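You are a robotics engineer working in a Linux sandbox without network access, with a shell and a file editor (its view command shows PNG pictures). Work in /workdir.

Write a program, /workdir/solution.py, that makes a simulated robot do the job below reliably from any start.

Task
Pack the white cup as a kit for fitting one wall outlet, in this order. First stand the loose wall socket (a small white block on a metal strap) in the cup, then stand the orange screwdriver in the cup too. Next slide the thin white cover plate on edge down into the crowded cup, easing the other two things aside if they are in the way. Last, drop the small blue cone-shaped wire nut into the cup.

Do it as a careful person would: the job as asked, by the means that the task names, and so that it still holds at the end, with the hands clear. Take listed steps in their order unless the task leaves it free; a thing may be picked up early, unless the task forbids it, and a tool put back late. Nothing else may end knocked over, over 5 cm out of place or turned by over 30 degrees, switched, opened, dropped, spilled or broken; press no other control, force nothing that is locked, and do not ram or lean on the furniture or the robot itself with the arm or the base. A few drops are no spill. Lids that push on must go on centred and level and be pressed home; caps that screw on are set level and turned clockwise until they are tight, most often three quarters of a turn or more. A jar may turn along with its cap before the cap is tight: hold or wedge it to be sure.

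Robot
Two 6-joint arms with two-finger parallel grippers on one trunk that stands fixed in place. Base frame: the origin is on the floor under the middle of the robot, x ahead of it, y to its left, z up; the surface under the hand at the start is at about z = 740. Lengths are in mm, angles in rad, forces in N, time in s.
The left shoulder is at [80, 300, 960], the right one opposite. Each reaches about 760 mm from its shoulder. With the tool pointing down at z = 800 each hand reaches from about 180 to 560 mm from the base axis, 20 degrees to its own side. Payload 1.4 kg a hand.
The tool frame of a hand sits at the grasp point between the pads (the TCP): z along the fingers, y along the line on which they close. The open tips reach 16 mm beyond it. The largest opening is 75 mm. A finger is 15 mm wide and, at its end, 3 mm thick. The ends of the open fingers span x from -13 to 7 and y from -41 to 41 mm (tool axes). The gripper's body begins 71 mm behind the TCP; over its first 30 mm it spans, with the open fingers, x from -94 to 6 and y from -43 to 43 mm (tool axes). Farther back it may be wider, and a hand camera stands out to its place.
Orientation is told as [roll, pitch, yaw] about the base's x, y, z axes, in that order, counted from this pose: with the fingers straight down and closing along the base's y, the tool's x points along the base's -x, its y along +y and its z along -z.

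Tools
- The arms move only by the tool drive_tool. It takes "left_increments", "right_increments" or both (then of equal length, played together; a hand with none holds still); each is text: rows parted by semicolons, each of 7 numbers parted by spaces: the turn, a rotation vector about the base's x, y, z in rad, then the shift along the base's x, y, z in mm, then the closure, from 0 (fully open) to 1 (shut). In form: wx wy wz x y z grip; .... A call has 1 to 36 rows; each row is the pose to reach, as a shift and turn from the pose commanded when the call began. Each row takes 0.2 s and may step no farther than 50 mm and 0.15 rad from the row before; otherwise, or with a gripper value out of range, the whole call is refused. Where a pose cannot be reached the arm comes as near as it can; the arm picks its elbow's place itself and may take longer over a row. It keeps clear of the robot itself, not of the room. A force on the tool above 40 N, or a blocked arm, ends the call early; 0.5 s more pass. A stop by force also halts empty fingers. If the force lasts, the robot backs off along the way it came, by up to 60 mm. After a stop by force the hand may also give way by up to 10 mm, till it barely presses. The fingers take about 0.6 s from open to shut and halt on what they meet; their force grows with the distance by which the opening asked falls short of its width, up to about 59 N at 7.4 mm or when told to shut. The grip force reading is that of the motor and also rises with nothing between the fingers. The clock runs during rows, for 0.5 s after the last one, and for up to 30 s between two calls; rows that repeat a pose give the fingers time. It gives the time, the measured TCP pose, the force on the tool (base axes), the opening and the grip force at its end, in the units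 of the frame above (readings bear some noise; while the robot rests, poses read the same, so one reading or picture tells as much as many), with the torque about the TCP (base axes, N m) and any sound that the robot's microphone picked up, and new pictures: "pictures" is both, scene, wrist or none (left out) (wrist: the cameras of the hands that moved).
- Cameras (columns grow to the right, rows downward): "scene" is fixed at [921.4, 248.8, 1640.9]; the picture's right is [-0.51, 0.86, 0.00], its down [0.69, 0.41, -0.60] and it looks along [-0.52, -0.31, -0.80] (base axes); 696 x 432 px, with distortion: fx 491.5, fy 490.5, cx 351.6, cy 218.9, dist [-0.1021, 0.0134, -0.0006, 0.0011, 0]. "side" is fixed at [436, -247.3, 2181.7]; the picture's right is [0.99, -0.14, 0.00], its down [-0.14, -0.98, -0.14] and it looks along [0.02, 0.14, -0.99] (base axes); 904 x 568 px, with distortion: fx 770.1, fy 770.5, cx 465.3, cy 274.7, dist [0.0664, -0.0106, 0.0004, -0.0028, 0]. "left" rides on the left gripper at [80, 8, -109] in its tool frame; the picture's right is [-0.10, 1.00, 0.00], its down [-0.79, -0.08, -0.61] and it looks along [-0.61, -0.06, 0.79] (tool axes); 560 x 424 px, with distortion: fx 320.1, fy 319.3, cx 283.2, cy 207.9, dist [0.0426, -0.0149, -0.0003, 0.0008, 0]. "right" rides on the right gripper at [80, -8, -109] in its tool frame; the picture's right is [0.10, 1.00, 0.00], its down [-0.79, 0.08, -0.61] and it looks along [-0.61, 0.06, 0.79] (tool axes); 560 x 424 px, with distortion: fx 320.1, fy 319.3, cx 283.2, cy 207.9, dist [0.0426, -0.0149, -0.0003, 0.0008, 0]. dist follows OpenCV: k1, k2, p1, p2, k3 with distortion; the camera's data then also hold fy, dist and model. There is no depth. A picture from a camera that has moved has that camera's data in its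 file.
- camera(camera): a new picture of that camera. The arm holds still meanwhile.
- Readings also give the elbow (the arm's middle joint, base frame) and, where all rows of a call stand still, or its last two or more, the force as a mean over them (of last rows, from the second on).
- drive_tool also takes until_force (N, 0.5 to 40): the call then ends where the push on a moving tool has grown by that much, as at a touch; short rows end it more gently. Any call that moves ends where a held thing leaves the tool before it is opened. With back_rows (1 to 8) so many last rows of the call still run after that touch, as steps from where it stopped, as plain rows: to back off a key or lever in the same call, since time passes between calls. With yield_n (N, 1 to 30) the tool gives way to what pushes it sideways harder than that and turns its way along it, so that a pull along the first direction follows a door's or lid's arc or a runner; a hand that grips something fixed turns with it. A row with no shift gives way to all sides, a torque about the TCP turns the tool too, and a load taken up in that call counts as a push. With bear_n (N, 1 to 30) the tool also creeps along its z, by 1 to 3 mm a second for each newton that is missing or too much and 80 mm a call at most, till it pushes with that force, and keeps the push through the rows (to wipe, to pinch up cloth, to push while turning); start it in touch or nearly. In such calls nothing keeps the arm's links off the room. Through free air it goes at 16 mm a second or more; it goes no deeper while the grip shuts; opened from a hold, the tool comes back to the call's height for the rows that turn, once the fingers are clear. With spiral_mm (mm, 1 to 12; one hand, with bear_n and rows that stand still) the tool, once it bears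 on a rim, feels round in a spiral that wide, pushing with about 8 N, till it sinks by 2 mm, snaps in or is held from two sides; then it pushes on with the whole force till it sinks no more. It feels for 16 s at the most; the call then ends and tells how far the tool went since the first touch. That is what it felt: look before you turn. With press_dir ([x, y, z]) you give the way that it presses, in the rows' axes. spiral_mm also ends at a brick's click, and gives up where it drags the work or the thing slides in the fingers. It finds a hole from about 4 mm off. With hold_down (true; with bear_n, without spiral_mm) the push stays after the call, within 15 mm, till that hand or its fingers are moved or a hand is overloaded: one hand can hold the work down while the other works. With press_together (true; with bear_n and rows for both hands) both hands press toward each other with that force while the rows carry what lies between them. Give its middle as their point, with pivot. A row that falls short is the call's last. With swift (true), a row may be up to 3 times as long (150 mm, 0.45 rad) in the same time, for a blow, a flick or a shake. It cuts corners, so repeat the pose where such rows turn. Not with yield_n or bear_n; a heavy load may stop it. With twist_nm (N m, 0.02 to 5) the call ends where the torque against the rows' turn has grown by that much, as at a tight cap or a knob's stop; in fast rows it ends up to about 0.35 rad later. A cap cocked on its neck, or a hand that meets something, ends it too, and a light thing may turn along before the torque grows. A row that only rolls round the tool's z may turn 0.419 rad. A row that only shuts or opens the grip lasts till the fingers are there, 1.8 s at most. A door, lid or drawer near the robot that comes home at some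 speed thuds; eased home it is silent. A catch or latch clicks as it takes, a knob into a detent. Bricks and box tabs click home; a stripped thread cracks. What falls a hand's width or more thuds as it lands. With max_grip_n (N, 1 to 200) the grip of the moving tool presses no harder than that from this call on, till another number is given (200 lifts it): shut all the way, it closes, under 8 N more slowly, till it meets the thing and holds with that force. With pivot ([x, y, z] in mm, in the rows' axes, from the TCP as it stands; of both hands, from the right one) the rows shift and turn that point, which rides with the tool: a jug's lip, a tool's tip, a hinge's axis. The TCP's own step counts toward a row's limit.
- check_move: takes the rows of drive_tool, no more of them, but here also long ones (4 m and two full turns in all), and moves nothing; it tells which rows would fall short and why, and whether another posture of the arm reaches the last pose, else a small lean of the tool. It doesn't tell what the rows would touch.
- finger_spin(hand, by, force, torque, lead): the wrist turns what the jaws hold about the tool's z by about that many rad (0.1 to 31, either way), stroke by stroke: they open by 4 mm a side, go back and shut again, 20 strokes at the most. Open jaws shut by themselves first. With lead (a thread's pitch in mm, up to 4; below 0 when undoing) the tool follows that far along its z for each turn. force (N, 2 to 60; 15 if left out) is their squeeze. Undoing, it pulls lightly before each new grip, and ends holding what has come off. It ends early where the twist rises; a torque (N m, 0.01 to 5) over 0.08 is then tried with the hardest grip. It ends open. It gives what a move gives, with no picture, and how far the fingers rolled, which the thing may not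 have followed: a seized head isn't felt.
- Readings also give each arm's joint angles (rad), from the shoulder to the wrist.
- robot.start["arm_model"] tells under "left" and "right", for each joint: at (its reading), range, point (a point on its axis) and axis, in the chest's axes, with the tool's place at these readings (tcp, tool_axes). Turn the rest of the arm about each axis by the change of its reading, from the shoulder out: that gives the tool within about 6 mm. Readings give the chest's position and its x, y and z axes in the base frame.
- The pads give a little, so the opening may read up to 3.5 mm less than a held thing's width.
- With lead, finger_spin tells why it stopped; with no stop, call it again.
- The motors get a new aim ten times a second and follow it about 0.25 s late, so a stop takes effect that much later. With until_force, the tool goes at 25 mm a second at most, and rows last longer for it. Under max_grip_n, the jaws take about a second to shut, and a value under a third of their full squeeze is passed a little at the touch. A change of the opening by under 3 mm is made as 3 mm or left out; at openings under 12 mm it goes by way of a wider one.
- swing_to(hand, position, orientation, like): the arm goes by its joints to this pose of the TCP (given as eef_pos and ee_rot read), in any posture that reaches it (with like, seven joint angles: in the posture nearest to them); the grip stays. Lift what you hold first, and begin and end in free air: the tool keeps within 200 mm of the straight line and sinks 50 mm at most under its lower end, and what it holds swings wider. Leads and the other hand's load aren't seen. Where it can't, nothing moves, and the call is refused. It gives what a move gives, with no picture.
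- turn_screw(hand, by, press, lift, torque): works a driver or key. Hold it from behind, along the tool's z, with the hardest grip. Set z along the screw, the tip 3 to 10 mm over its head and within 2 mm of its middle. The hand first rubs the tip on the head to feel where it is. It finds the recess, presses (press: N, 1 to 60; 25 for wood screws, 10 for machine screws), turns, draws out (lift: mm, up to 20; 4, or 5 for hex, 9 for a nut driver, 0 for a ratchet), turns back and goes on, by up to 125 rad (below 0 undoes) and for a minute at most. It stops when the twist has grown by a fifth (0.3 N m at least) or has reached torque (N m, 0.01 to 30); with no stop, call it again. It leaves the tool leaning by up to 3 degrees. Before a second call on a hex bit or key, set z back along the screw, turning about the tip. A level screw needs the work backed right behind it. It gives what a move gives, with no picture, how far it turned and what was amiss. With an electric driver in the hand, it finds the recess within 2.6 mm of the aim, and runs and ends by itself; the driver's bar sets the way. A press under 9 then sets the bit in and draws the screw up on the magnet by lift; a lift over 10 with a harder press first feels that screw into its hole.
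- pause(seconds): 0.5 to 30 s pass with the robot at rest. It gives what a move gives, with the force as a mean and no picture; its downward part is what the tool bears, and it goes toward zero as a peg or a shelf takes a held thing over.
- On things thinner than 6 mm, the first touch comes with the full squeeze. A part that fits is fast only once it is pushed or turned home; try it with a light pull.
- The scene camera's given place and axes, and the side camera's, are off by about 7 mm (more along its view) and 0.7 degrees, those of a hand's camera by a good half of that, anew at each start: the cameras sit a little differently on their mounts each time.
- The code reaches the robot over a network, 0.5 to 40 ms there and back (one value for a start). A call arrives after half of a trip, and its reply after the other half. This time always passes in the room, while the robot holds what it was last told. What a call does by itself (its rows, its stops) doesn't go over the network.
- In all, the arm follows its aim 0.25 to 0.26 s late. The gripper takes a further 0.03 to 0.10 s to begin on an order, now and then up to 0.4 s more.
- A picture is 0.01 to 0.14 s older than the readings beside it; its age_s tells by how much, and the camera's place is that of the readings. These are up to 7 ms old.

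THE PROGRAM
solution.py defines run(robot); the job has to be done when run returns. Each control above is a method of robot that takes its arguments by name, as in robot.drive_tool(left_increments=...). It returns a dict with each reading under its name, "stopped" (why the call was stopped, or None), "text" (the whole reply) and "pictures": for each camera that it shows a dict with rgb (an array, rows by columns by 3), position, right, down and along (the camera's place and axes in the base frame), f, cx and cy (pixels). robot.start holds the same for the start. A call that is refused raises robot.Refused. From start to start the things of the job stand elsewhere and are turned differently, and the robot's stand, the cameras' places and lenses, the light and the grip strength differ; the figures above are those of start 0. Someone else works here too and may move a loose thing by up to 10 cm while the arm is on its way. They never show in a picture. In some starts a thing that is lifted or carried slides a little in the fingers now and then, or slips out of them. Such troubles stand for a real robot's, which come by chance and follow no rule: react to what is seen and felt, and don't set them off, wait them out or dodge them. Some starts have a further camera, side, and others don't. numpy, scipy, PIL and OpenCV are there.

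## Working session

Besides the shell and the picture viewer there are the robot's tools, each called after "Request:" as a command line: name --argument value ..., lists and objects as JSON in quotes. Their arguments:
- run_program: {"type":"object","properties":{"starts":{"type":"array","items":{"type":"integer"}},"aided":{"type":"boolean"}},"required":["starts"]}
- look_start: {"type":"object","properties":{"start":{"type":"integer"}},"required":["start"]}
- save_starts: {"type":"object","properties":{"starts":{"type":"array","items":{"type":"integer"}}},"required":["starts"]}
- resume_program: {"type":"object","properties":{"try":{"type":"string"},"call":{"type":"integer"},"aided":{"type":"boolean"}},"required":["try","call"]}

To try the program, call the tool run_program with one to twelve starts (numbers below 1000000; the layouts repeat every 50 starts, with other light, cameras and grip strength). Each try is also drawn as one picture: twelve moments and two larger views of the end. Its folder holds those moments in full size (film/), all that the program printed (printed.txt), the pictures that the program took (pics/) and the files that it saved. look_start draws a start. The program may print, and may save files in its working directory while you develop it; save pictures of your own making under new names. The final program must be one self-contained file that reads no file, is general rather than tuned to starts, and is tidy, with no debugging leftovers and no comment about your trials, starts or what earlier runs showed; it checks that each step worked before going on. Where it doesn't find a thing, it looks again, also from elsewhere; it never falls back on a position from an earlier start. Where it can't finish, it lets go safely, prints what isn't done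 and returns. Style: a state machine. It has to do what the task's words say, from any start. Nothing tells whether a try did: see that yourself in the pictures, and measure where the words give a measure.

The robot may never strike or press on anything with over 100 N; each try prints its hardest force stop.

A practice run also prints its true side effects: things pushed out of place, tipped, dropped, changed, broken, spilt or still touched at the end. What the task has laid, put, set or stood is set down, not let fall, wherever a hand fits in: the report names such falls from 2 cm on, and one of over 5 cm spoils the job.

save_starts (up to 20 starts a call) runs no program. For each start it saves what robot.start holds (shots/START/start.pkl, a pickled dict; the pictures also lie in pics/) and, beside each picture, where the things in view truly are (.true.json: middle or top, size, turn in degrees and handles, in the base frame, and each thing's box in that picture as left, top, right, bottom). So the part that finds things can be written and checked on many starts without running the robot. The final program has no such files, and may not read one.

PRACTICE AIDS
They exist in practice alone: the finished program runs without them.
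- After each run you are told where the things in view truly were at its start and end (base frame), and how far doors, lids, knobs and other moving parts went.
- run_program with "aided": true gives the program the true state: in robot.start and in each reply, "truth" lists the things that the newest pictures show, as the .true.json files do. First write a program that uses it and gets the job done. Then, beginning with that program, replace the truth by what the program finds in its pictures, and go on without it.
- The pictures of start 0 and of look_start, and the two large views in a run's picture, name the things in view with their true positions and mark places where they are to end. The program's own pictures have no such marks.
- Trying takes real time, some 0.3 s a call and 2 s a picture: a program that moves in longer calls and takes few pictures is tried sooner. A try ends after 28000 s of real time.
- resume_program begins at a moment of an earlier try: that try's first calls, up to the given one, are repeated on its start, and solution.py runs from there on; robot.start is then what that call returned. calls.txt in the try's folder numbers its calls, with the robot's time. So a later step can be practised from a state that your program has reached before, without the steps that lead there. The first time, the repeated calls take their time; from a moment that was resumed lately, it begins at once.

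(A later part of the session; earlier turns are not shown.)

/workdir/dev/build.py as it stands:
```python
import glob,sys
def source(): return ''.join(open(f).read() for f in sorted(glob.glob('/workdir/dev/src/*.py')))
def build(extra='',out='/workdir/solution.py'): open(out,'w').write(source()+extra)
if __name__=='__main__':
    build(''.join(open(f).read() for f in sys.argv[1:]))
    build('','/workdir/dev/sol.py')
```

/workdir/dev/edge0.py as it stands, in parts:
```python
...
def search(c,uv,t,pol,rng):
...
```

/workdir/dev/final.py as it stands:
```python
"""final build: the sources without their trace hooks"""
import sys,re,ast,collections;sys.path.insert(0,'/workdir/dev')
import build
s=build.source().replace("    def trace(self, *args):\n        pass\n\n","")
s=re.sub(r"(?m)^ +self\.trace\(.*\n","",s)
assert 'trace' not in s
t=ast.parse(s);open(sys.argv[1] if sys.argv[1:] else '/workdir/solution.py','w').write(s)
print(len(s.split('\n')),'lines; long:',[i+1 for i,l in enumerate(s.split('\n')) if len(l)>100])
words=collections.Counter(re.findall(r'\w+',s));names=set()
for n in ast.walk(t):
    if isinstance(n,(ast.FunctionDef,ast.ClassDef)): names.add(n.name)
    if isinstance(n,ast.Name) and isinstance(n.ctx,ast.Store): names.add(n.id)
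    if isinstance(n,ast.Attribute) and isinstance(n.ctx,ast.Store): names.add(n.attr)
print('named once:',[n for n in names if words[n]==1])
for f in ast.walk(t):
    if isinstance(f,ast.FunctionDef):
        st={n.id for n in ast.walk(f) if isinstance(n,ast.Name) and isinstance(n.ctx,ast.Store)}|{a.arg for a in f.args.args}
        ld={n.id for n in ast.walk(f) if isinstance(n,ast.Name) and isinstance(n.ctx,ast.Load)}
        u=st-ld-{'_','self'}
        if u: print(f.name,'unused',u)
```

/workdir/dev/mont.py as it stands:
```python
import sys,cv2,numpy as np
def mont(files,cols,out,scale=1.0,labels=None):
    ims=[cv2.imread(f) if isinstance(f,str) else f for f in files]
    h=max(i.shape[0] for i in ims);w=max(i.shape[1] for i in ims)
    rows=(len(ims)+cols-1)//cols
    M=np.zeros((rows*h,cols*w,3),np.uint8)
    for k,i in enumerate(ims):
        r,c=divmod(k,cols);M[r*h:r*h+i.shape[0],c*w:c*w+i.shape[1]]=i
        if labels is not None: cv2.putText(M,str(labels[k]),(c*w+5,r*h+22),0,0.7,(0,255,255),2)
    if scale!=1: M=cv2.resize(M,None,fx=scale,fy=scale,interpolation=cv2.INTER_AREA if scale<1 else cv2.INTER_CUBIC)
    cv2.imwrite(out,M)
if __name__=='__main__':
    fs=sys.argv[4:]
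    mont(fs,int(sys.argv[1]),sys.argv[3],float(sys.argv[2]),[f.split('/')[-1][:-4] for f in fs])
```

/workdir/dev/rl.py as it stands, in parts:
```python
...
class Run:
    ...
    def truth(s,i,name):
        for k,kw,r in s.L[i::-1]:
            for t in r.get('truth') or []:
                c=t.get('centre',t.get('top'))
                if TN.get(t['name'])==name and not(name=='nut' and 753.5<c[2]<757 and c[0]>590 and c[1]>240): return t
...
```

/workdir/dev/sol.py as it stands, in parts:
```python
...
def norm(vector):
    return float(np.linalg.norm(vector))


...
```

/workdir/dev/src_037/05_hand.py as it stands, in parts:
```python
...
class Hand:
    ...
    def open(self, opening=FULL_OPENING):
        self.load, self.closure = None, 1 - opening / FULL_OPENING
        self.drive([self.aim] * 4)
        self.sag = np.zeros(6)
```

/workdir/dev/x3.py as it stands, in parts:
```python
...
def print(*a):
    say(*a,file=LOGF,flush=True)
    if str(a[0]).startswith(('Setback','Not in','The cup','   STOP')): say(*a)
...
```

```bash
cd /workdir; sed -n 316,358p dev/src/07_job.py; cat dev/src/06_plan.py
```

```text
        return self.approach

    def thing(self):
        """The thing's pose as last seen, turned the way round that the pick has it."""
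        return min(ways_round(self.pick.grip.form, self.bench.pose(self.name)),
                   key=lambda pose: norm(self.pick.thing.twist_to(pose)[3:]))

    def as_planned(self, shift, angle):
        """Whether the thing, as last seen, lies within so much of how the pick has it."""
        moved = self.pick.thing.twist_to(self.thing())
        return (self.bench.forms[self.name] == self.pick.grip.form
                and norm(moved[:3]) < shift and norm(moved[3:]) < angle)

    def sighted(self, seen):
        """Have a thing sought that is not seen, unless a search has just found it in this place."""
        if not seen:
            before, self.lost_at = self.lost_at, self.bench.pose(self.name).p
            if norm(self.lost_at - before) > 12:
                raise Trouble(f'the {self.name} is not seen where it was')
        return seen

    def approach(self):
        """Bring the open fingers over the thing, making sure that it is still there."""
        hand = self.alone(self.hands[self.pick.side])
        hand.closure = 1 - self.pick.grip.opening / FULL_OPENING
        self.travel(hand, self.thing() @ self.pick.grasp + LIFT)
        if not self.pick.grip.roll:
            self.sighted(self.look(hand, self.name))
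        return self.grasp if self.as_planned(12, 8 * DEG) else self.choose

    def line_up(self, hand, height):
        """Hover over the grasp, and give the thing's pose as the hand's camera sees it from there.

        The dark back of a fallen socket is lost in the hand's shadow, so its last sighting stands.
        """
        hand.settle(self.thing() @ self.pick.grasp + UP * height, 2.0, step=10)
        if self.pick.grip.roll:
            return self.thing()
        hand.shoot()
        seen = self.sighted(self.sight(hand, self.name, 20))
        if not self.as_planned(25, 20 * DEG):
            raise Trouble(f'the {self.name} has moved')
        thing = self.thing()


# ------------------------------------------------------------------------------------ planning

MIN_MARGIN = 0.04       # least distance of a joint from its limit
LOW_CLUTTER = 34.0      # how high unseen things on the table are taken to stand
LEEWAY = 3.0            # how much larger than they are the obstacles are drawn
LIFT = UP * 60
BACK = Pose([0, 0, -70])

GRIPPER_BODY = np.vstack([lattice((-94, -69, -44, -19, 6), (-43, -15, 15, 43), (-71, -101)),
                          lattice((-76, -44, -12), (-30, 30), (-130, -165)),
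                          lattice((-140, -108), (-30, 0, 30), (-135, -195)),
                          lattice((67, 93), (-21, 21), (-105, -135)),
                          lattice((10, 38), (0,), (-118,))])
FINGER = np.array([[7, 0, 16], [-4, 0, 16], [7, 3, 14], [-4, 3, 14], [7.5, 4, 0], [-13, 3, 2],
                   [8, 6, -14], [-28, 5, -15], [8, 14, -35], [-46, 8, -35], [8, 23, -56],
                   [-30, 23, -56], [-60, 23, -56], [-90, 23, -56], [-90, 0, -56], [-66, 0, -45]])


def finger_points(opening):
    return np.vstack([FINGER * [1, s, 1] + [0, s * opening / 2, 0] for s in (1, -1)])


class Block:
    """An upright obstacle whose footprint is a rectangle with a border."""

    def __init__(self, pose, length, width, border, top, sureness=1):
        self.pose, self.half, self.border, self.top = pose, np.array([length, width]), border, top
        self.sureness = sureness    # a gap to something whose place is well known counts for more

    def gap(self, points):
        local = np.abs((points - self.pose.p) @ self.pose.R[:, :2]) - self.half
        level = np.linalg.norm(np.maximum(local, 0), axis=-1) + np.minimum(local.max(-1), 0)
        return np.maximum(level - self.border, points[..., 2] - self.top).min() * self.sureness


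CHEST = Block(Pose([0, 0, 0]), 168, 420, 0, 935, sureness=3)


def thing_block(form, pose):
    length, width, top = SHAPES[form].half
    if length == width:
        return Block(pose, 0, 0, length, TABLE + top)
    return Block(pose, length, width, 0, TABLE + top)


def gap(blocks, points):
    return min(block.gap(points) for block in blocks)


def hand_gap(blocks, pose, opening, load=None):
    """How far a gripper and its load are from the obstacles and, near enough, from the table."""
    points = np.vstack([GRIPPER_BODY, finger_points(opening)] + ([load.corners()] if load else []))
    points = pose @ points
    return min(gap(blocks, points), points[:, 2].min() - TABLE - LOW_CLUTTER)


def joint_path(side, stops):
    """Poses along even sweeps of the joints from each stop to the next."""
    joints = [inverse(side, stop)[0] for stop in stops]
    path = []
    for a, b in zip(joints, joints[1:]):
        count = max(2, math.ceil(max(np.abs(b - a) / [0.05, 0.06, 0.08, 0.11, 0.11, 0.12])))
        path += [forward(side, a + (b - a) * k / count)[0] for k in (*range(1, count + 1), count)]
    return path


def perch(side, point):
    """A high, half-folded pose that faces a point."""
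    yaw = outward(side, point)
    return Pose(shoulder(side) + heading(yaw) * 400 + UP * 135, tool_axes(yaw, 40 * DEG))


def route(hand, goal, blocks):
    """The plainest path to a goal that keeps clear of the obstacles, or else the clearest."""
    start, side = hand.pose, hand.side

    def clearance(pose):
        return hand_gap(blocks, pose, hand.opening, hand.load)

    def raised(pose):
        back = -heading(outward(side, pose.p))
        return [[]] + [[pose + shift] for shift in (UP * 60, UP * 40 + back * 70, UP * 130,
                                                    UP * 130 + back * 90)
                       if hand.margin(pose + shift) > 0]

    ways = [first + last for first in raised(start) for last in raised(goal)]
    ways.sort(key=len)
    ways += [way[:1] + [perch(side, start.p), perch(side, goal.p)] + way[1:] for way in ways]
    wanted = min(25.0, clearance(start) - 3, clearance(goal) - 3)
    best = None
    for way in ways:
        path = joint_path(side, [start] + way + [goal])
        least = min(clearance(pose) for pose in path)
        if least >= wanted:
            return path
        if best is None or least > best[0]:
            best = least, path
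    return best[1]


def viewpoints(hand, points, blocks, distance, slopes, azimuths=None):
    """Tool poses from which a hand's camera sees these points, the best first."""
    camera = hand.shade(Camera(hand.picture, hand.mount), Pose())
    target, side, now = points.mean(0), hand.side, hand.joints
    if azimuths is None:
        azimuths = outward(side, target) + np.array([0, -25, 25, -50, 50]) * DEG
    ranked = []
    for (rank, azimuth), slope, pitch, yaw, scale in itertools.product(
            enumerate(azimuths), slopes, range(-40, 70, 10), (-28, 0, 28), (1.0, 1.15, 1.35)):
        if not 35 <= slope + pitch <= 95:
            continue
        eye = target + distance * scale * (UP * math.sin(slope * DEG)
                                           - heading(azimuth) * math.cos(slope * DEG))
        axes = tool_axes(azimuth + yaw * DEG, pitch * DEG)
        pose = Pose(eye - axes @ hand.mount.p, axes)
        local = pose.inverse() @ points
        share = camera.shows(local).mean()
        if share > 0.5:
            joints, margin = inverse(side, pose)
            if margin > 0.06:
                off_middle = norm(camera.project(local.mean(0)) - camera.middle + [0, 70]) / 300
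                ranked.append((3 * share - scale - 0.3 * off_middle - 0.25 * norm(joints - now)
                               - 0.06 * rank, pose))
    for _, pose in sorted(ranked, key=lambda item: -item[0]):
        if hand.margin(pose) > MIN_MARGIN and hand_gap(blocks, pose, hand.opening, hand.load) > 25:
            yield pose


def resting_pose(side):
    """Folded up over the table's edge, where the arm hides nothing from the fixed cameras."""
    yaw = 15 * DEG * SIDES[side]
    return Pose(shoulder(side) + heading(yaw) * 250 + UP * 85, tool_axes(yaw, 25 * DEG))


class Grip:
    """How a thing is taken from the table.

    Places are the fingertips' along its x, and tips is their height. Slants are the degrees from x
    to the fingers, and turns are those of the whole grasp about an upright pivot on x. A thing that
    has fallen over is rolled onward by so many degrees before it is let go.
    """

    def __init__(self, form, places, slants, tips, opening, width, force, slack=4.5,
                 turns=(0,), pivot=0, roll=0):
        self.form, self.opening, self.force, self.roll = form, opening, force, roll * DEG
        self.widths = width - slack, width + slack      # what the shut fingers may read
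        self.bulk = np.vstack([GRIPPER_BODY, finger_points(opening), finger_points(width)])
        self.grasps = []    # the tool's poses in the thing's axes, the best first
        for along, slant, yaw in itertools.product(places, np.array(slants) * DEG, turns):
            depth = 16 * math.sin(slant) + max(13 * math.cos(slant), -7 * math.cos(slant))
            height = TABLE + tips + depth - SHAPES[form].height
            grasp = Pose([along - 16 * math.cos(slant), 0, height],
                         about_y(slant - math.pi / 2) @ np.diag([1.0, -1.0, -1.0]))
            self.grasps.append(grasp.turned_about(heading(0) * pivot, about_z(yaw * DEG)))
        self.grasps.sort(key=lambda grasp: round(abs(grasp.R[0, 1]), 2))    # square ones first

    def holds(self, hand):
        return self.widths[0] < hand.opening < self.widths[1]

    def narrowed(self, worth):
        """This grip with just the grasps that are worth 1 or more, or else with the best one."""
        grip = copy.copy(self)
        grip.grasps = [g for g in self.grasps if worth(g) >= 1] or [max(self.grasps, key=worth)]
        return grip

    def release(self, spot, grasp):
        """The thing's pose when it is let go on a spot."""
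        if not self.roll:
            return spot
        pose = spot @ Pose(R=about_x(self.roll))
        return pose + UP * (TABLE - (pose @ grasp @ self.bulk)[:, 2].min())


NUT_SLANTS = [125, 115, 105, 95, 85, 75, 133, 65, 55]
PACKING_GRIPS = {grip.form: grip for grip in (
    Grip('socket', [-45.5], [62, 65, 58, 68, 71], tips=6, opening=45, width=17.5, force=30),
    Grip('screwdriver', [-59], [76, 72, 80, 84], tips=2.5, opening=56, width=32, force=45),
    Grip('plate', [-48], [66, 70, 62, 74], tips=0, opening=75, width=69.5, force=30),
    Grip('nut', [0], NUT_SLANTS, tips=2, opening=40, width=17, force=20, slack=11),
    Grip('nut on its side', [0], NUT_SLANTS, tips=-1, opening=40, width=17, force=20, slack=12,
         turns=range(0, 180, 15)))}
SHIFTING_GRIPS = {grip.form: grip for grip in (
    Grip('socket', [0], [90, 100, 80, 110, 70, 120, 130], tips=3, opening=60, width=33, force=35),
    Grip('socket on its side', [-24], [90, 80, 100, 70, 60],
         tips=12, opening=42, width=23, force=35, turns=(0, 180), roll=58),
    Grip('socket face down', [-24], [90, 80, 100, 70, 60],
         tips=9, opening=50, width=34, force=35, roll=74),
    Grip('screwdriver', [-7], [90, 100, 80, 110, 120],
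         tips=2.5, opening=48, width=25, force=45, turns=(0, 180), pivot=-7),
    Grip('plate', [0, 42, -42], [90, 100, 80, 110, 120], tips=0, opening=75, width=69.5, force=30),
    PACKING_GRIPS['nut'], PACKING_GRIPS['nut on its side'])}


def straddle(tool, finger, out, up):
    """A grasp rolled about one fingertip so that the other is raised, then shifted out and up."""
    across = finger * tool.R[:, 1]
    tip = tool @ [0, finger * FULL_OPENING / 2, 16]
    return tool.turned_about(tip, turn(np.cross(UP, across) * 9 * DEG)) + (across * out + UP * up)


def straddle_ease(side, tool, finger, grip, blocks):
    pose = straddle(tool, finger, 6, 0)
    return min(inverse(side, pose)[1] / 0.12, gap(blocks, pose @ grip.bulk) / 15)


def ways_round(form, pose):
    """The poses in which a resting thing looks the same."""
    if form == 'nut':
        return [Pose(pose.p, about_z(yaw * DEG)) for yaw in range(0, 360, 15)]
    return [pose] if SHAPES[form].repeat > math.pi else [pose, pose @ HALF_TURN]


def ease(side, tool, grip, blocks):
    """How easily a hand gets down to a grasp: 1 with room to spare, 0 at the limit."""
    worth = min(1.0, inverse(side, tool)[1] / 0.14)
    if worth > 0:
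        worth = min(worth, (gap(blocks, tool @ grip.bulk) + LEEWAY) / 25,
                    inverse(side, tool + LIFT)[1] / 0.14)
    if worth > 0 and grip.form == 'plate':
        worth = min(worth, max(straddle_ease(side, tool, finger, grip, blocks)
                               for finger in (1, -1)))
    return worth


class Pick:
    """A hand, a grip, and the tool's pose in the axes of the thing turned one way round."""

    def __init__(self, side, grip, thing, grasp, worth):
        self.side, self.grip, self.thing, self.grasp, self.worth = side, grip, thing, grasp, worth


def picks(sides, grip, pose, blocks):
    """The ways to pick a thing up, the best first."""
    found = []
    for side, thing, (rank, grasp) in itertools.product(sides, ways_round(grip.form, pose),
                                                        enumerate(grip.grasps)):
        tool = thing @ grasp
        worth = ease(side, tool, grip, blocks)
        if worth > 0:
            worth -= 0.15 * rank / len(grip.grasps) + 0.02 * abs(inverse(side, tool)[0][5])
            found.append(Pick(side, grip, thing, grasp, worth))
    return sorted(found, key=lambda pick: -pick.worth)


def footprint(form, pose):
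    length, width, _ = SHAPES[form].half
    return pose @ lattice(np.linspace(-length, length, 7), (-width, 0, width), (0,)) * [1, 1, 0]


def room(form, spot, blocks, near_edge):
    """How well a spot on the table takes a thing: 1 with room to spare, 0 at the limit."""
    points = footprint(form, spot)
    return min(gap(blocks, points) / 35, (points[:, 0].min() - near_edge + 6) / 8)


def plan_shift(grip, final, pose, blocks, near_edge):
    """A pick, and a free spot to put the thing down on from which the final grip can take it."""
    form, best = final.form, (0.0, None, None)
    holds = picks(SIDES, grip, pose, blocks)[:10]
    places = lattice(near_edge + np.arange(45, 180, 25), np.arange(-20, 460, 30),
                     (SHAPES[form].height,))
    for place in sorted(places, key=lambda place: norm(place - pose.p)):
        far = norm(place - pose.p) / 2000
        if not holds or min(1 - far, holds[0].worth) <= best[0]:
            break
        for yaw in np.arange(75, 286, 15) * DEG:
            spot = Pose(place, about_z(outward('left', place) + yaw))
            worth = min(ease('left', spot @ final.grasps[0], final, blocks),
                        room(form, spot, blocks, near_edge)) - far
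            for hold, end in itertools.product(holds if worth > best[0] else (),
                                               ways_round(form, spot)):
                end = grip.release(end, hold.grasp)
                both = min(worth, hold.worth, ease(hold.side, end @ hold.grasp, grip, blocks),
                           CHEST.gap(end @ hold.grasp @ BACK @ grip.bulk) / 22)
                if both > best[0]:
                    best = both, hold, end
    return best


def plan_put_down(hand, blocks, near_edge):
    """The nearest free spot on which a hand can put its load down."""
    load, height = hand.load, SHAPES[hand.load.name].height
    places = lattice(near_edge + np.arange(45, 180, 25), np.arange(-300, 460, 30), (height,))
    for place in sorted(places, key=lambda place: norm(place - hand.pose.p)):
        for yaw, flip in itertools.product(np.arange(0, 360, 20) * DEG, (0, math.pi)):
            spot = Pose(place, about_z(yaw) @ about_x(flip))
            tool = spot @ load.pose.inverse()
            if (tool.R[2, 2] < 0 and room(load.name, spot, blocks, near_edge) > 0.7
                    and ease(hand.side, tool, SHIFTING_GRIPS['plate'], blocks) > 0.5):
                return spot
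    return None


def meeting(load, grasp):
    """A pose between the arms where the left hand can take a load over from the right hand."""
    def reach(thing):
        return min(inverse('right', thing @ load.pose.inverse())[1],
                   *(inverse('left', thing @ grasp @ Pose([0, 0, -back]))[1] for back in (0, 70)))

    return max((Pose([x, 0, 1010], about_z(yaw * DEG) @ about_y(tip * DEG) @ about_x(math.pi / 2))
                for x in (380, 400, 420) for tip in range(0, 181, 15) for yaw in (-15, 0, 15)),
               key=reach)
```

```bash
cd /workdir; cat dev/src/05_hand.py; cat > /tmp/p.py <<'E'
exec(open('/workdir/dev/rl.py').read())
R=Run('038_start3029')
r0=R.L[42][2];p0=np.array(r0['left_eef_pos'])
k,kw,r=R.L[43]
for i,row in enumerate(kw['left_increments'].split(';')):
    v=np.array(row.split(),float);print(i+1,(p0+v[3:6]).round(),v[:3].round(2))
print(r['text'][:900])
E
python3 /tmp/p.py
```

```text
# --------------------------------------------------------------------------------------- hands

FULL_OPENING = 75.0
FRICTION = np.array([0.14, 0.64, 0.28, 0.18, 0.13, 0.15]) * DEG    # how far a joint trails its aim
AIM_RANGE = (JOINT_RANGE[:, 0] + [0.01, 0.01, FOREARM_BEND + 0.06, 0.01, 0.01, 0.01],
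             JOINT_RANGE[:, 1] - 0.01)
MAX_SAG = np.array([0.4, 0.8, 0.8, 2.2, 0.6, 0.8]) * DEG


class Load:
    """A thing in a hand, with its pose in the tool's axes and its width between the fingers."""

    def __init__(self, name, pose, width=0.0):
        self.name, self.pose, self.width = name, pose, width

    def corners(self):
        length, width, top = SHAPES[self.name].half
        if self.name == 'screwdriver':
            slices = [(-102, 14, 14), (-50, 17, 17), (5, 13, 13), (55, 3, 3), (102, 3, 3)]
        else:
            slices = [(x * length, width, top / 2) for x in (-1, 0, 1)]
        return self.pose @ np.vstack([lattice((x,), (-y, y), (-z, z)) for x, y, z in slices])


class Hand:
    """One arm. Its methods take and give true poses, by way of the errors found so far."""

    def __init__(self, robot, side, bench):
        self.robot, self.side, self.bench = robot, side, bench
        self.take_readings(robot.start)
        self.aim = self.read            # the pose last commanded, as the readings would give it
        self.astray = False             # whether that is only a guess, after a call was cut short
        self.way = np.zeros(6)          # which way each joint last turned
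        self.sag = np.zeros(6)          # how far each joint gives under the load
        self.closure = 0.0
        self.load = None
        self.trail = []                 # where its straight moves began, since it last travelled
        self.picture = robot.start['pictures'][side]
        self.given_mount = self.read.inverse() @ camera_pose(self.picture)
        self.mount, self.mount_errors = self.given_mount, []
        self.refine_mount(self.picture)

    def take_readings(self, reply):
        roll, pitch, yaw = reply[self.side + '_ee_rot']
        self.read = Pose(reply[self.side + '_eef_pos'],
                         about_z(yaw) @ about_y(pitch) @ about_x(roll) @ FINGERS_DOWN)
        self.opening = reply[self.side + '_opening']

    @property
    def pose(self):
        return self.bench.true_pose(self.side, self.read)

    @property
    def joints(self):
        return inverse(self.side, self.read)[0]

    def margin(self, pose):
        return self.bench.joints_for(self.side, pose)[1]

    # --- seeing

    def refine_mount(self, picture):
        """Find how the camera truly sits from where it sees the open fingers."""
        view, fingers = View(picture, self.mount), finger_outline(self.opening)
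        guess = Pose()
        if len(self.mount_errors) < 3:
            guess = slide(view, lambda eye: fingers, [guess], 11, 10)
        seen = fit(view, lambda eye: fingers, guess, (6, 6, 6, 0.2, 0.2, 0.2))
        if seen.score > 0.65:
            self.mount_errors.append(self.given_mount.twist_to(seen.pose.inverse() @ self.mount))
            self.mount = self.given_mount.twisted(np.median(self.mount_errors, axis=0))

    def shade(self, camera, tool, load=True):
        """Leave out of a picture what the gripper and its load hide."""
        for hull in gripper_hulls(self.opening):
            camera.blind(tool @ hull)
        if load and self.load:
            camera.blind(tool @ self.load.corners())
        return camera

    def shoot(self):
        self.picture = self.robot.camera(camera=self.side)['pictures'][self.side]
        self.read = camera_pose(self.picture) @ self.given_mount.inverse()
        if self.opening > 50 and not self.load and len(self.mount_errors) < 7:
            self.refine_mount(self.picture)

    def view(self):
        """The last picture, placed in the room."""
        return self.shade(View(self.picture, self.pose @ self.mount), self.pose)

    def own_view(self):
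        """The last picture, placed in the tool's axes."""
        return self.shade(View(self.picture, self.mount, FAINT_NEAR), Pose(), load=False)

    # --- moving

    def drive(self, aims, **options):
        """Command these aims, in as many rows as they need."""
        rows = [self.aim]
        for aim in aims:
            rows += line(rows[-1], aim, 45.0, 0.14)
        for first in range(1, len(rows), 36):
            twists = [self.aim.twist_to(row) for row in rows[first:first + 36]]
            text = '; '.join(' '.join('%.4f' % v for v in (*t[3:], *t[:3], self.closure))
                             for t in twists)
            reply = self.robot.drive_tool(**{self.side + '_increments': text}, **options)
            self.take_readings(reply)
            fell_short = 'out of reach' in reply['text']
            self.aim = self.aim.twisted(twists[-1])
            if fell_short or reply['stopped']:
                self.aim, self.astray = self.read, True
            if self.load and (self.opening < self.load.width / 2
                              or 'left the tool' in (reply['stopped'] or '')):
                load, self.load = self.load, None
                self.bench.put(load.name, self.pose @ load.pose, 60.0)
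                raise Trouble(f'the {load.name} slipped out of the {self.side} hand')
            if reply['stopped']:
                raise Trouble(f'the {self.side} arm was stopped: {reply["stopped"]}')
            if fell_short:
                raise Unreachable(f'the {self.side} arm fell short of a pose')

    def swing(self, pose):
        """Go by the joints to a pose in free air, whatever was commanded before."""
        joints = self.bench.joints_for(self.side, pose)[0]
        aim = forward(self.side, joints)[0]
        axes = aim.R @ FINGERS_DOWN
        angles = [math.atan2(axes[2, 1], axes[2, 2]), -math.asin(axes[2, 0]), bearing(axes[:, 0])]
        reply = self.robot.swing_to(hand=self.side, position=aim.p.tolist(), orientation=angles,
                                    like=np.insert(joints, 2, 0).tolist())
        self.take_readings(reply)
        self.aim, self.astray = (self.read, True) if reply['stopped'] else (aim, False)

    def follow(self, poses):
        """Pass through poses, a row each, aiming past each by the joints' friction."""
        at, aims = self.joints, []
        for pose in poses:
            goal = self.bench.joints_for(self.side, pose)[0]
            turning = np.abs(goal - at) > 0.06 * DEG
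            self.way = np.where(turning, np.sign(goal - at), self.way)
            at = np.where(turning, goal, at)
            aim = np.clip(goal + self.sag + self.way * FRICTION, *AIM_RANGE)
            aims.append(forward(self.side, aim)[0])
        self.drive(aims)

    def move(self, *poses, step=15.0):
        """Go through poses in straight lines."""
        path = [self.pose]
        self.trail.append(self.pose)
        for pose in poses:
            path += line(path[-1], pose, step, step / 200)
        self.follow(path[1:])

    def settle(self, pose, tolerance=1.0, step=15.0):
        """Go to a pose in free air, and lead the aim until the soft joints have come to it."""
        self.move(pose, step=step)
        for _ in range(4):
            miss = self.pose.twist_to(pose)
            if max(norm(miss[:3]), 80 * norm(miss[3:])) <= tolerance:
                return
            error = self.bench.joints_for(self.side, pose)[0] - self.joints
            self.sag += error * np.where(error * self.way > 0, 0.9, 0.4)
            self.sag = np.clip(self.sag, -MAX_SAG, MAX_SAG)
            self.follow([pose])

    def relax(self):
        """Stop pressing on whatever the hand has met."""
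        self.way = np.zeros(6)
        self.drive([forward(self.side, self.joints + self.sag)[0]])

    def grip(self, force):
        self.closure = 1.0
        self.drive([self.aim] * 6, max_grip_n=force)

    def loosen_grip(self):
        """Take the squeeze off, so that the load is let go without a jolt."""
        self.drive([self.aim] * 2, max_grip_n=2)

    def open(self, opening=FULL_OPENING):
        self.load, self.closure = None, 1 - opening / FULL_OPENING
        self.drive([self.aim] * 4)
        self.sag = np.zeros(6)
1 [430. 409. 818.] [ 0.1 -0.1 -0.1]
2 [443. 398. 825.] [ 0.1 -0.1 -0.2]
3 [455. 387. 834.] [ 0.1 -0.2 -0.3]
4 [467. 375. 843.] [ 0.2 -0.3 -0.4]
5 [479. 362. 853.] [ 0.2 -0.3 -0.5]
6 [491. 348. 863.] [ 0.3 -0.4 -0.5]
7 [502. 333. 875.] [ 0.3 -0.5 -0.6]
8 [512. 317. 887.] [ 0.4 -0.6 -0.7]
9 [522. 301. 901.] [ 0.4 -0.6 -0.8]
10 [531. 283. 915.] [ 0.5 -0.7 -0.9]
11 [539. 265. 931.] [ 0.5 -0.8 -0.9]
12 [546. 246. 947.] [ 0.5 -0.8 -1. ]
13 [551. 226. 964.] [ 0.6 -0.9 -1.1]
14 [555. 206. 982.] [ 0.6 -1.  -1.1]
15 [ 557.  185. 1001.] [ 0.7 -1.1 -1.2]
16 [ 558.  164. 1021.] [ 0.7 -1.1 -1.3]
17 [ 557.  143. 1042.] [ 0.8 -1.2 -1.3]
18 [ 554.  122. 1063.] [ 0.8 -1.3 -1.4]
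19 [ 549.  102. 1085.] [ 0.8 -1.4 -1.4]
20 [ 542.   82. 1108.] [ 0.9 -1.5 -1.4]
21 [ 534.   63. 1131.] [ 0.9 -1.6 -1.5]
22 [ 534.   63. 1131.] [ 0.9 -1.6 -1.5]
23 [ 537.   61. 1109.] [ 0.9 -1.6 -1.5]
24 [ 540.   60. 1090.] [ 0.9 -1.6 -1.5]
25 [ 541.   59. 1072.] [ 0.9 -1.6 -1.5]
26 [ 541.   59. 1053.] [ 0.9 -1.6 -1.5]
27 [ 540.   60. 1034.] [ 0.9 -1.6 -1.5]
28 [ 538.   61. 1015.] [ 0.9 -1.6 -1.5]
29 [534.  62. 997.] [ 0.9 -1.6 -1.5]
30 [534.  62. 997.] [ 0.9 -1.6 -1.5]
clock: 78.5
left_eef_pos: [542.0, 260.9, 937.0]
left_ee_rot: [-0.358, -0.328, 0.487]
left_ft_force: [-0.6, 0.2, -0.6]
left_moment: [0.03, -0.03, 0.0]
left_opening: 0.0
left_finger_force: 0.1
left_joint angles: [-0.019, 0.576, 0.0, 1.3, 0.819, 1.393, 0.449]
left_elbow: [224.2, 303.0, 1182.1]
right_eef_pos: [301.0, -363.5, 1004.4]
right_ee_rot: [-0.005, -0.442, -0.256]
right_ft_force: [0.5, 1.2, -0.1]
right_moment: [-0.02, 0.04, -0.01]
right_opening: 75.0
right_finger_force: 0.1
right_joint angles: [-0.253, -0.325, 0.0, 2.014, 1.011, 1.578, 0.003]
right_elbow: [-1.9, -283.8, 1209.8]
left joints allow a turn about the tool's z of: [2.618, -1.571]
chest position: [-0.1, 0.1, 960.0]
chest axes: [[1.0, 0.0, 0.0], [0.0, 1.0, 0.0], [0.0, 0.0, 1.0]]
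stopped in row 12 (left hand): the held thing left the tool; the commanded pose is now the measured one
```

```bash
cd /workdir; cat > /tmp/slips.py <<'E'
exec(open('/workdir/dev/rl.py').read())
import glob,os
rows=[]
for d in sorted(glob.glob('/workdir/runs/0*_start*')):
    n=os.path.basename(d)
    if not os.path.exists(d+'/log.pkl') or not os.path.exists(d+'/printed.txt'): continue
    P=open(d+'/printed.txt').read()
    if 'left the tool' not in P: continue
    try: R=Run(n)
    except Exception as e: print(n,'ERR',e);continue
    names=re.findall(r'the (\w+) slipped',P)
    j=0
    for i,(k,kw,r) in enumerate(R.L):
        if k=='drive_tool' and 'left the tool' in (r.get('stopped') or ''):
            s='left' if 'left_increments' in kw else 'right'
            nm=names[j] if j<len(names) else '?';j+=1
            p=np.array(r[s+'_eef_pos'])
            try: t=R.truth(min(i+1,len(R.L)-1),nm);c=np.array(t['centre'])
            except Exception: c=np.zeros(3);t={}
            print(n,i,nm,s,'row',re.search(r'row (\d+)',r['stopped']).group(1),'h %3d'%(p[2]-740),'went %3d'%norm((c-p)[:2]),c.astype(int),'t',t.get('tilt'),'OK' if 'is packed' in P else 'FAIL')
E
python3 /tmp/slips.py
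```

```text
011_start22 ERR [Errno 2] No such file or directory: '/workdir/runs/011_start22/trace.txt'
017_start22 33 socket left row 1 h 103 went   3 [549 103 782] t 48 FAIL
025_start4 123 plate left row 5 h  82 went  55 [289  11 743] t 0 OK
025_start4 389 nut left row 7 h 233 went 272 [566 431 746] t 101 OK
026_start26 21 socket left row 5 h  73 went   6 [455 310 752] t 0 OK
026_start26 51 socket left row 5 h  71 went  48 [467 309 752] t 0 OK
026_start26 173 plate left row 4 h  73 went  64 [414 -16 743] t 0 OK
026_start35 23 socket left row 5 h  75 went  44 [457 257 752] t 0 FAIL
026_start35 37 socket left row 5 h  74 went  51 [459 258 752] t 0 FAIL
026_start35 71 socket left row 13 h 153 went  80 [435 145 756] t 90 FAIL
027_start11 28 socket left row 5 h  81 went  63 [515 318 752] t 0 OK
027_start11 136 plate left row 5 h  72 went  40 [365  70 743] t 0 OK
027_start15 25 socket left row 6 h 126 went  48 [495 491 752] t 0 OK
028_start21 104 plate left row 5 h  77 went  46 [348  89 743] t 0 OK
028_start28 151 nut left row 4 h  62 went  92 [402 360 746] t 101 FAIL
031_start31 71 socket left row 11 h 197 went 131 [487 396 752] t 180 FAIL
031_start31 107 socket left row 5 h  89 went  20 [487 394 753] t 180 FAIL
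031_start31 123 socket left row 5 h  87 went  19 [473 411 753] t 180 FAIL
031_start32 203 plate left row 5 h  81 went  40 [427   7 743] t 0 OK
031_start34 155 plate left row 5 h  74 went  55 [343 150 743] t 0 OK
031_start34 171 plate left row 4 h  69 went  57 [347 150 743] t 0 OK
034_start31 34 socket left row 5 h  80 went  46 [323 322 752] t 0 OK
035_start1004 115 plate left row 5 h  83 went  54 [289  12 743] t 0 OK
035_start1019 23 socket left row 7 h 114 went  54 [568 253 752] t 0 OK
037_start2006 175 nut left row 2 h  48 went  21 [385 384 752] t 0 OK
037_start2012 21 socket left row 5 h  78 went  56 [374 421 752] t 0 OK
037_start2015 56 screwdriver right row 5 h  74 went  46 [ 424 -292  748] t 173 OK
037_start2027 68 screwdriver right row 4 h  62 went  16 [ 387 -354  755] t 0 OK
037_start2030 54 screwdriver right row 5 h  71 went  20 [ 356 -204  756] t 43 OK
038_start3017 73 socket left row 6 h 126 went  33 [508 146 756] t 90 OK
038_start3017 85 socket left row 5 h  85 went  26 [503 143 756] t 90 OK
038_start3029 43 socket left row 12 h 197 went 178 [654 400 755] t 180 FAIL
038_start3032 135 plate left row 5 h  71 went  77 [403 -18 743] t 0 OK
```

```bash
cd /workdir; python3 dev/final.py; wc -l solution.py; diff solution.py dev/final_037.py && echo same; grep -n "trace\|truth\|open(\|pickle\|import " solution.py | head -40; sed -n 1,40p solution.py
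```

```text
2102 lines; long: []
named once: ['__sub__', '__matmul__', '__add__']
plate_outline unused {'eye'}
socket_outline unused {'eye'}
2101 solution.py
same
10:import contextlib
11:import copy
12:import itertools
13:import math
15:import cv2
16:import numpy as np
1148:    def open(self, opening=FULL_OPENING):
1847:            hand.open(grip.opening)
1865:        hand.open(opening)
1895:            left.open()
1899:        right.open(60)
1961:        hand.open(opening)
2047:            hand.open(min(FULL_OPENING, hand.opening + 12))
2071:            right.open()
2074:            empty.open()
"""Pack a cup with a wall socket, a screwdriver, a cover plate and a wire nut.

Things are found by fitting their outlines to the camera pictures. Each fit also refines a model of
the arms' own errors, so that the hands go where the things truly are. The left hand packs the cup
while the right hand's camera checks its load from the side. A thing that the left hand can't take
as it lies is first handed over, or shifted on the table. The socket stands against the cup's far
wall, the screwdriver leans across in front of it, the plate goes down before both, and the nut
drops in last. The job is a state machine (class Job). Lengths are in mm, angles in rad.
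"""
import contextlib
import copy
import itertools
import math

import cv2
import numpy as np

TABLE = 740.0
RIM = TABLE + 110.0
FLOOR = TABLE + 4.0
UP = np.array([0.0, 0.0, 1.0])
DEG = math.pi / 180
SIDES = {'left': 1, 'right': -1}


class Trouble(Exception):
    """A step did not work."""
    weight = 1


class Unreachable(Trouble):
    """An arm could not take a pose."""


class Blocked(Trouble):
    """A thing did not go down into the cup, and each try may push the cup a little."""
    weight = 3


class Missing(Trouble):
```

```bash
cd /workdir; grep -n "#" solution.py | cut -c1-150 | head -150
```

```text
45:# ------------------------------------------------------------------------------------ geometry
141:# ---------------------------------------------------------------------------------- kinematics
213:# -------------------------------------------------------------------------------------- shapes
214:# An outline is an array of rows: point (3), tangent (3), sign, plane. The sign tells whether the
215:# picture's plane is higher to the left of the tangent (1) or to its right (-1), or how likely so.
216:# A long thing's x runs along it, toward the end that goes down into the cup.
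371:        self.outline = outline      # as seen from a point in the thing's own axes
372:        self.height = height        # of its origin when it rests on the table
373:        self.half = np.array(half)  # half its length and width, and its top over the table
374:        self.proof = proof          # the least score of a sighting that is believed
375:        self.pattern = pattern      # the level part of the outline, to search by
376:        self.repeat = repeat        # the turn after which it looks the same
391:# The forms in which each thing may rest on the table: as it is at first, or after a fall.
395:# The cup's axes: x away from the left shoulder, z up from its floor.
425:        self.bulk = bulk            # parts, as half length, half width, border and height
438:# -------------------------------------------------------------------------------------- vision
443:FAINT_NEAR = 0.04       # seen from close by, mere shading is as steep as this
445:FALLEN_DOUBT = 6        # what has fallen over is fitted less exactly, and may not lie level
872:# ------------------------------------------------------------------------- what is known so far
874:# An arm's errors: six joint offsets, a shift of the whole arm, and how much it droops.
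971:# --------------------------------------------------------------------------------------- hands
974:FRICTION = np.array([0.14, 0.64, 0.28, 0.18, 0.13, 0.15]) * DEG    # how far a joint trails its aim
1001:        self.aim = self.read            # the pose last commanded, as the readings would give it
1002:        self.astray = False             # whether that is only a guess, after a call was cut short
1003:        self.way = np.zeros(6)          # which way each joint last turned
1004:        self.sag = np.zeros(6)          # how far each joint gives under the load
1007:        self.trail = []                 # where its straight moves began, since it last travelled
1030:    # --- seeing
1065:    # --- moving
1154:# ------------------------------------------------------------------------------------ planning
1156:MIN_MARGIN = 0.04       # least distance of a joint from its limit
1157:LOW_CLUTTER = 34.0      # how high unseen things on the table are taken to stand
1158:LEEWAY = 3.0            # how much larger than they are the obstacles are drawn
1181:        self.sureness = sureness    # a gap to something whose place is well known counts for more
1299:        self.widths = width - slack, width + slack      # what the shut fingers may read
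1301:        self.grasps = []    # the tool's poses in the thing's axes, the best first
1308:        self.grasps.sort(key=lambda grasp: round(abs(grasp.R[0, 1]), 2))    # square ones first
1458:# ----------------------------------------------------------------------------------------- job
1461:PATIENCE = 18           # how many setbacks the job may have
1464:# Places of a thing's foot in the cup's axes, with y toward the side that the screwdriver's handle
1465:# is to lean to, and the least and most lean toward x that a thing has on its way in.
1481:        self.hints = {}             # where the fixed cameras last showed each thing, best first
1482:        self.near_edge = BENCH[1, 0]    # the table reaches at least this far toward the robot
1483:        self.facing = 0.0           # the heading of the cup's x
1484:        self.side = 1               # 1 if the cup's y is to the left, -1 if to the right
1485:        self.packed = {}            # how the things stand in the cup, in its axes
1486:        self.cup_is_fresh = False   # whether it was found anew since the load was taken
1488:        self.misses = 0             # how often in a row the fingers have closed amiss
1489:        self.lost_at = np.zeros(3)  # where a hand on its way to a grasp last saw nothing
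1508:    # --- getting about
1535:    # --- finding things
1692:    # --- states: fetching
1904:    # --- states: packing
2042:    # --- states: setbacks
```

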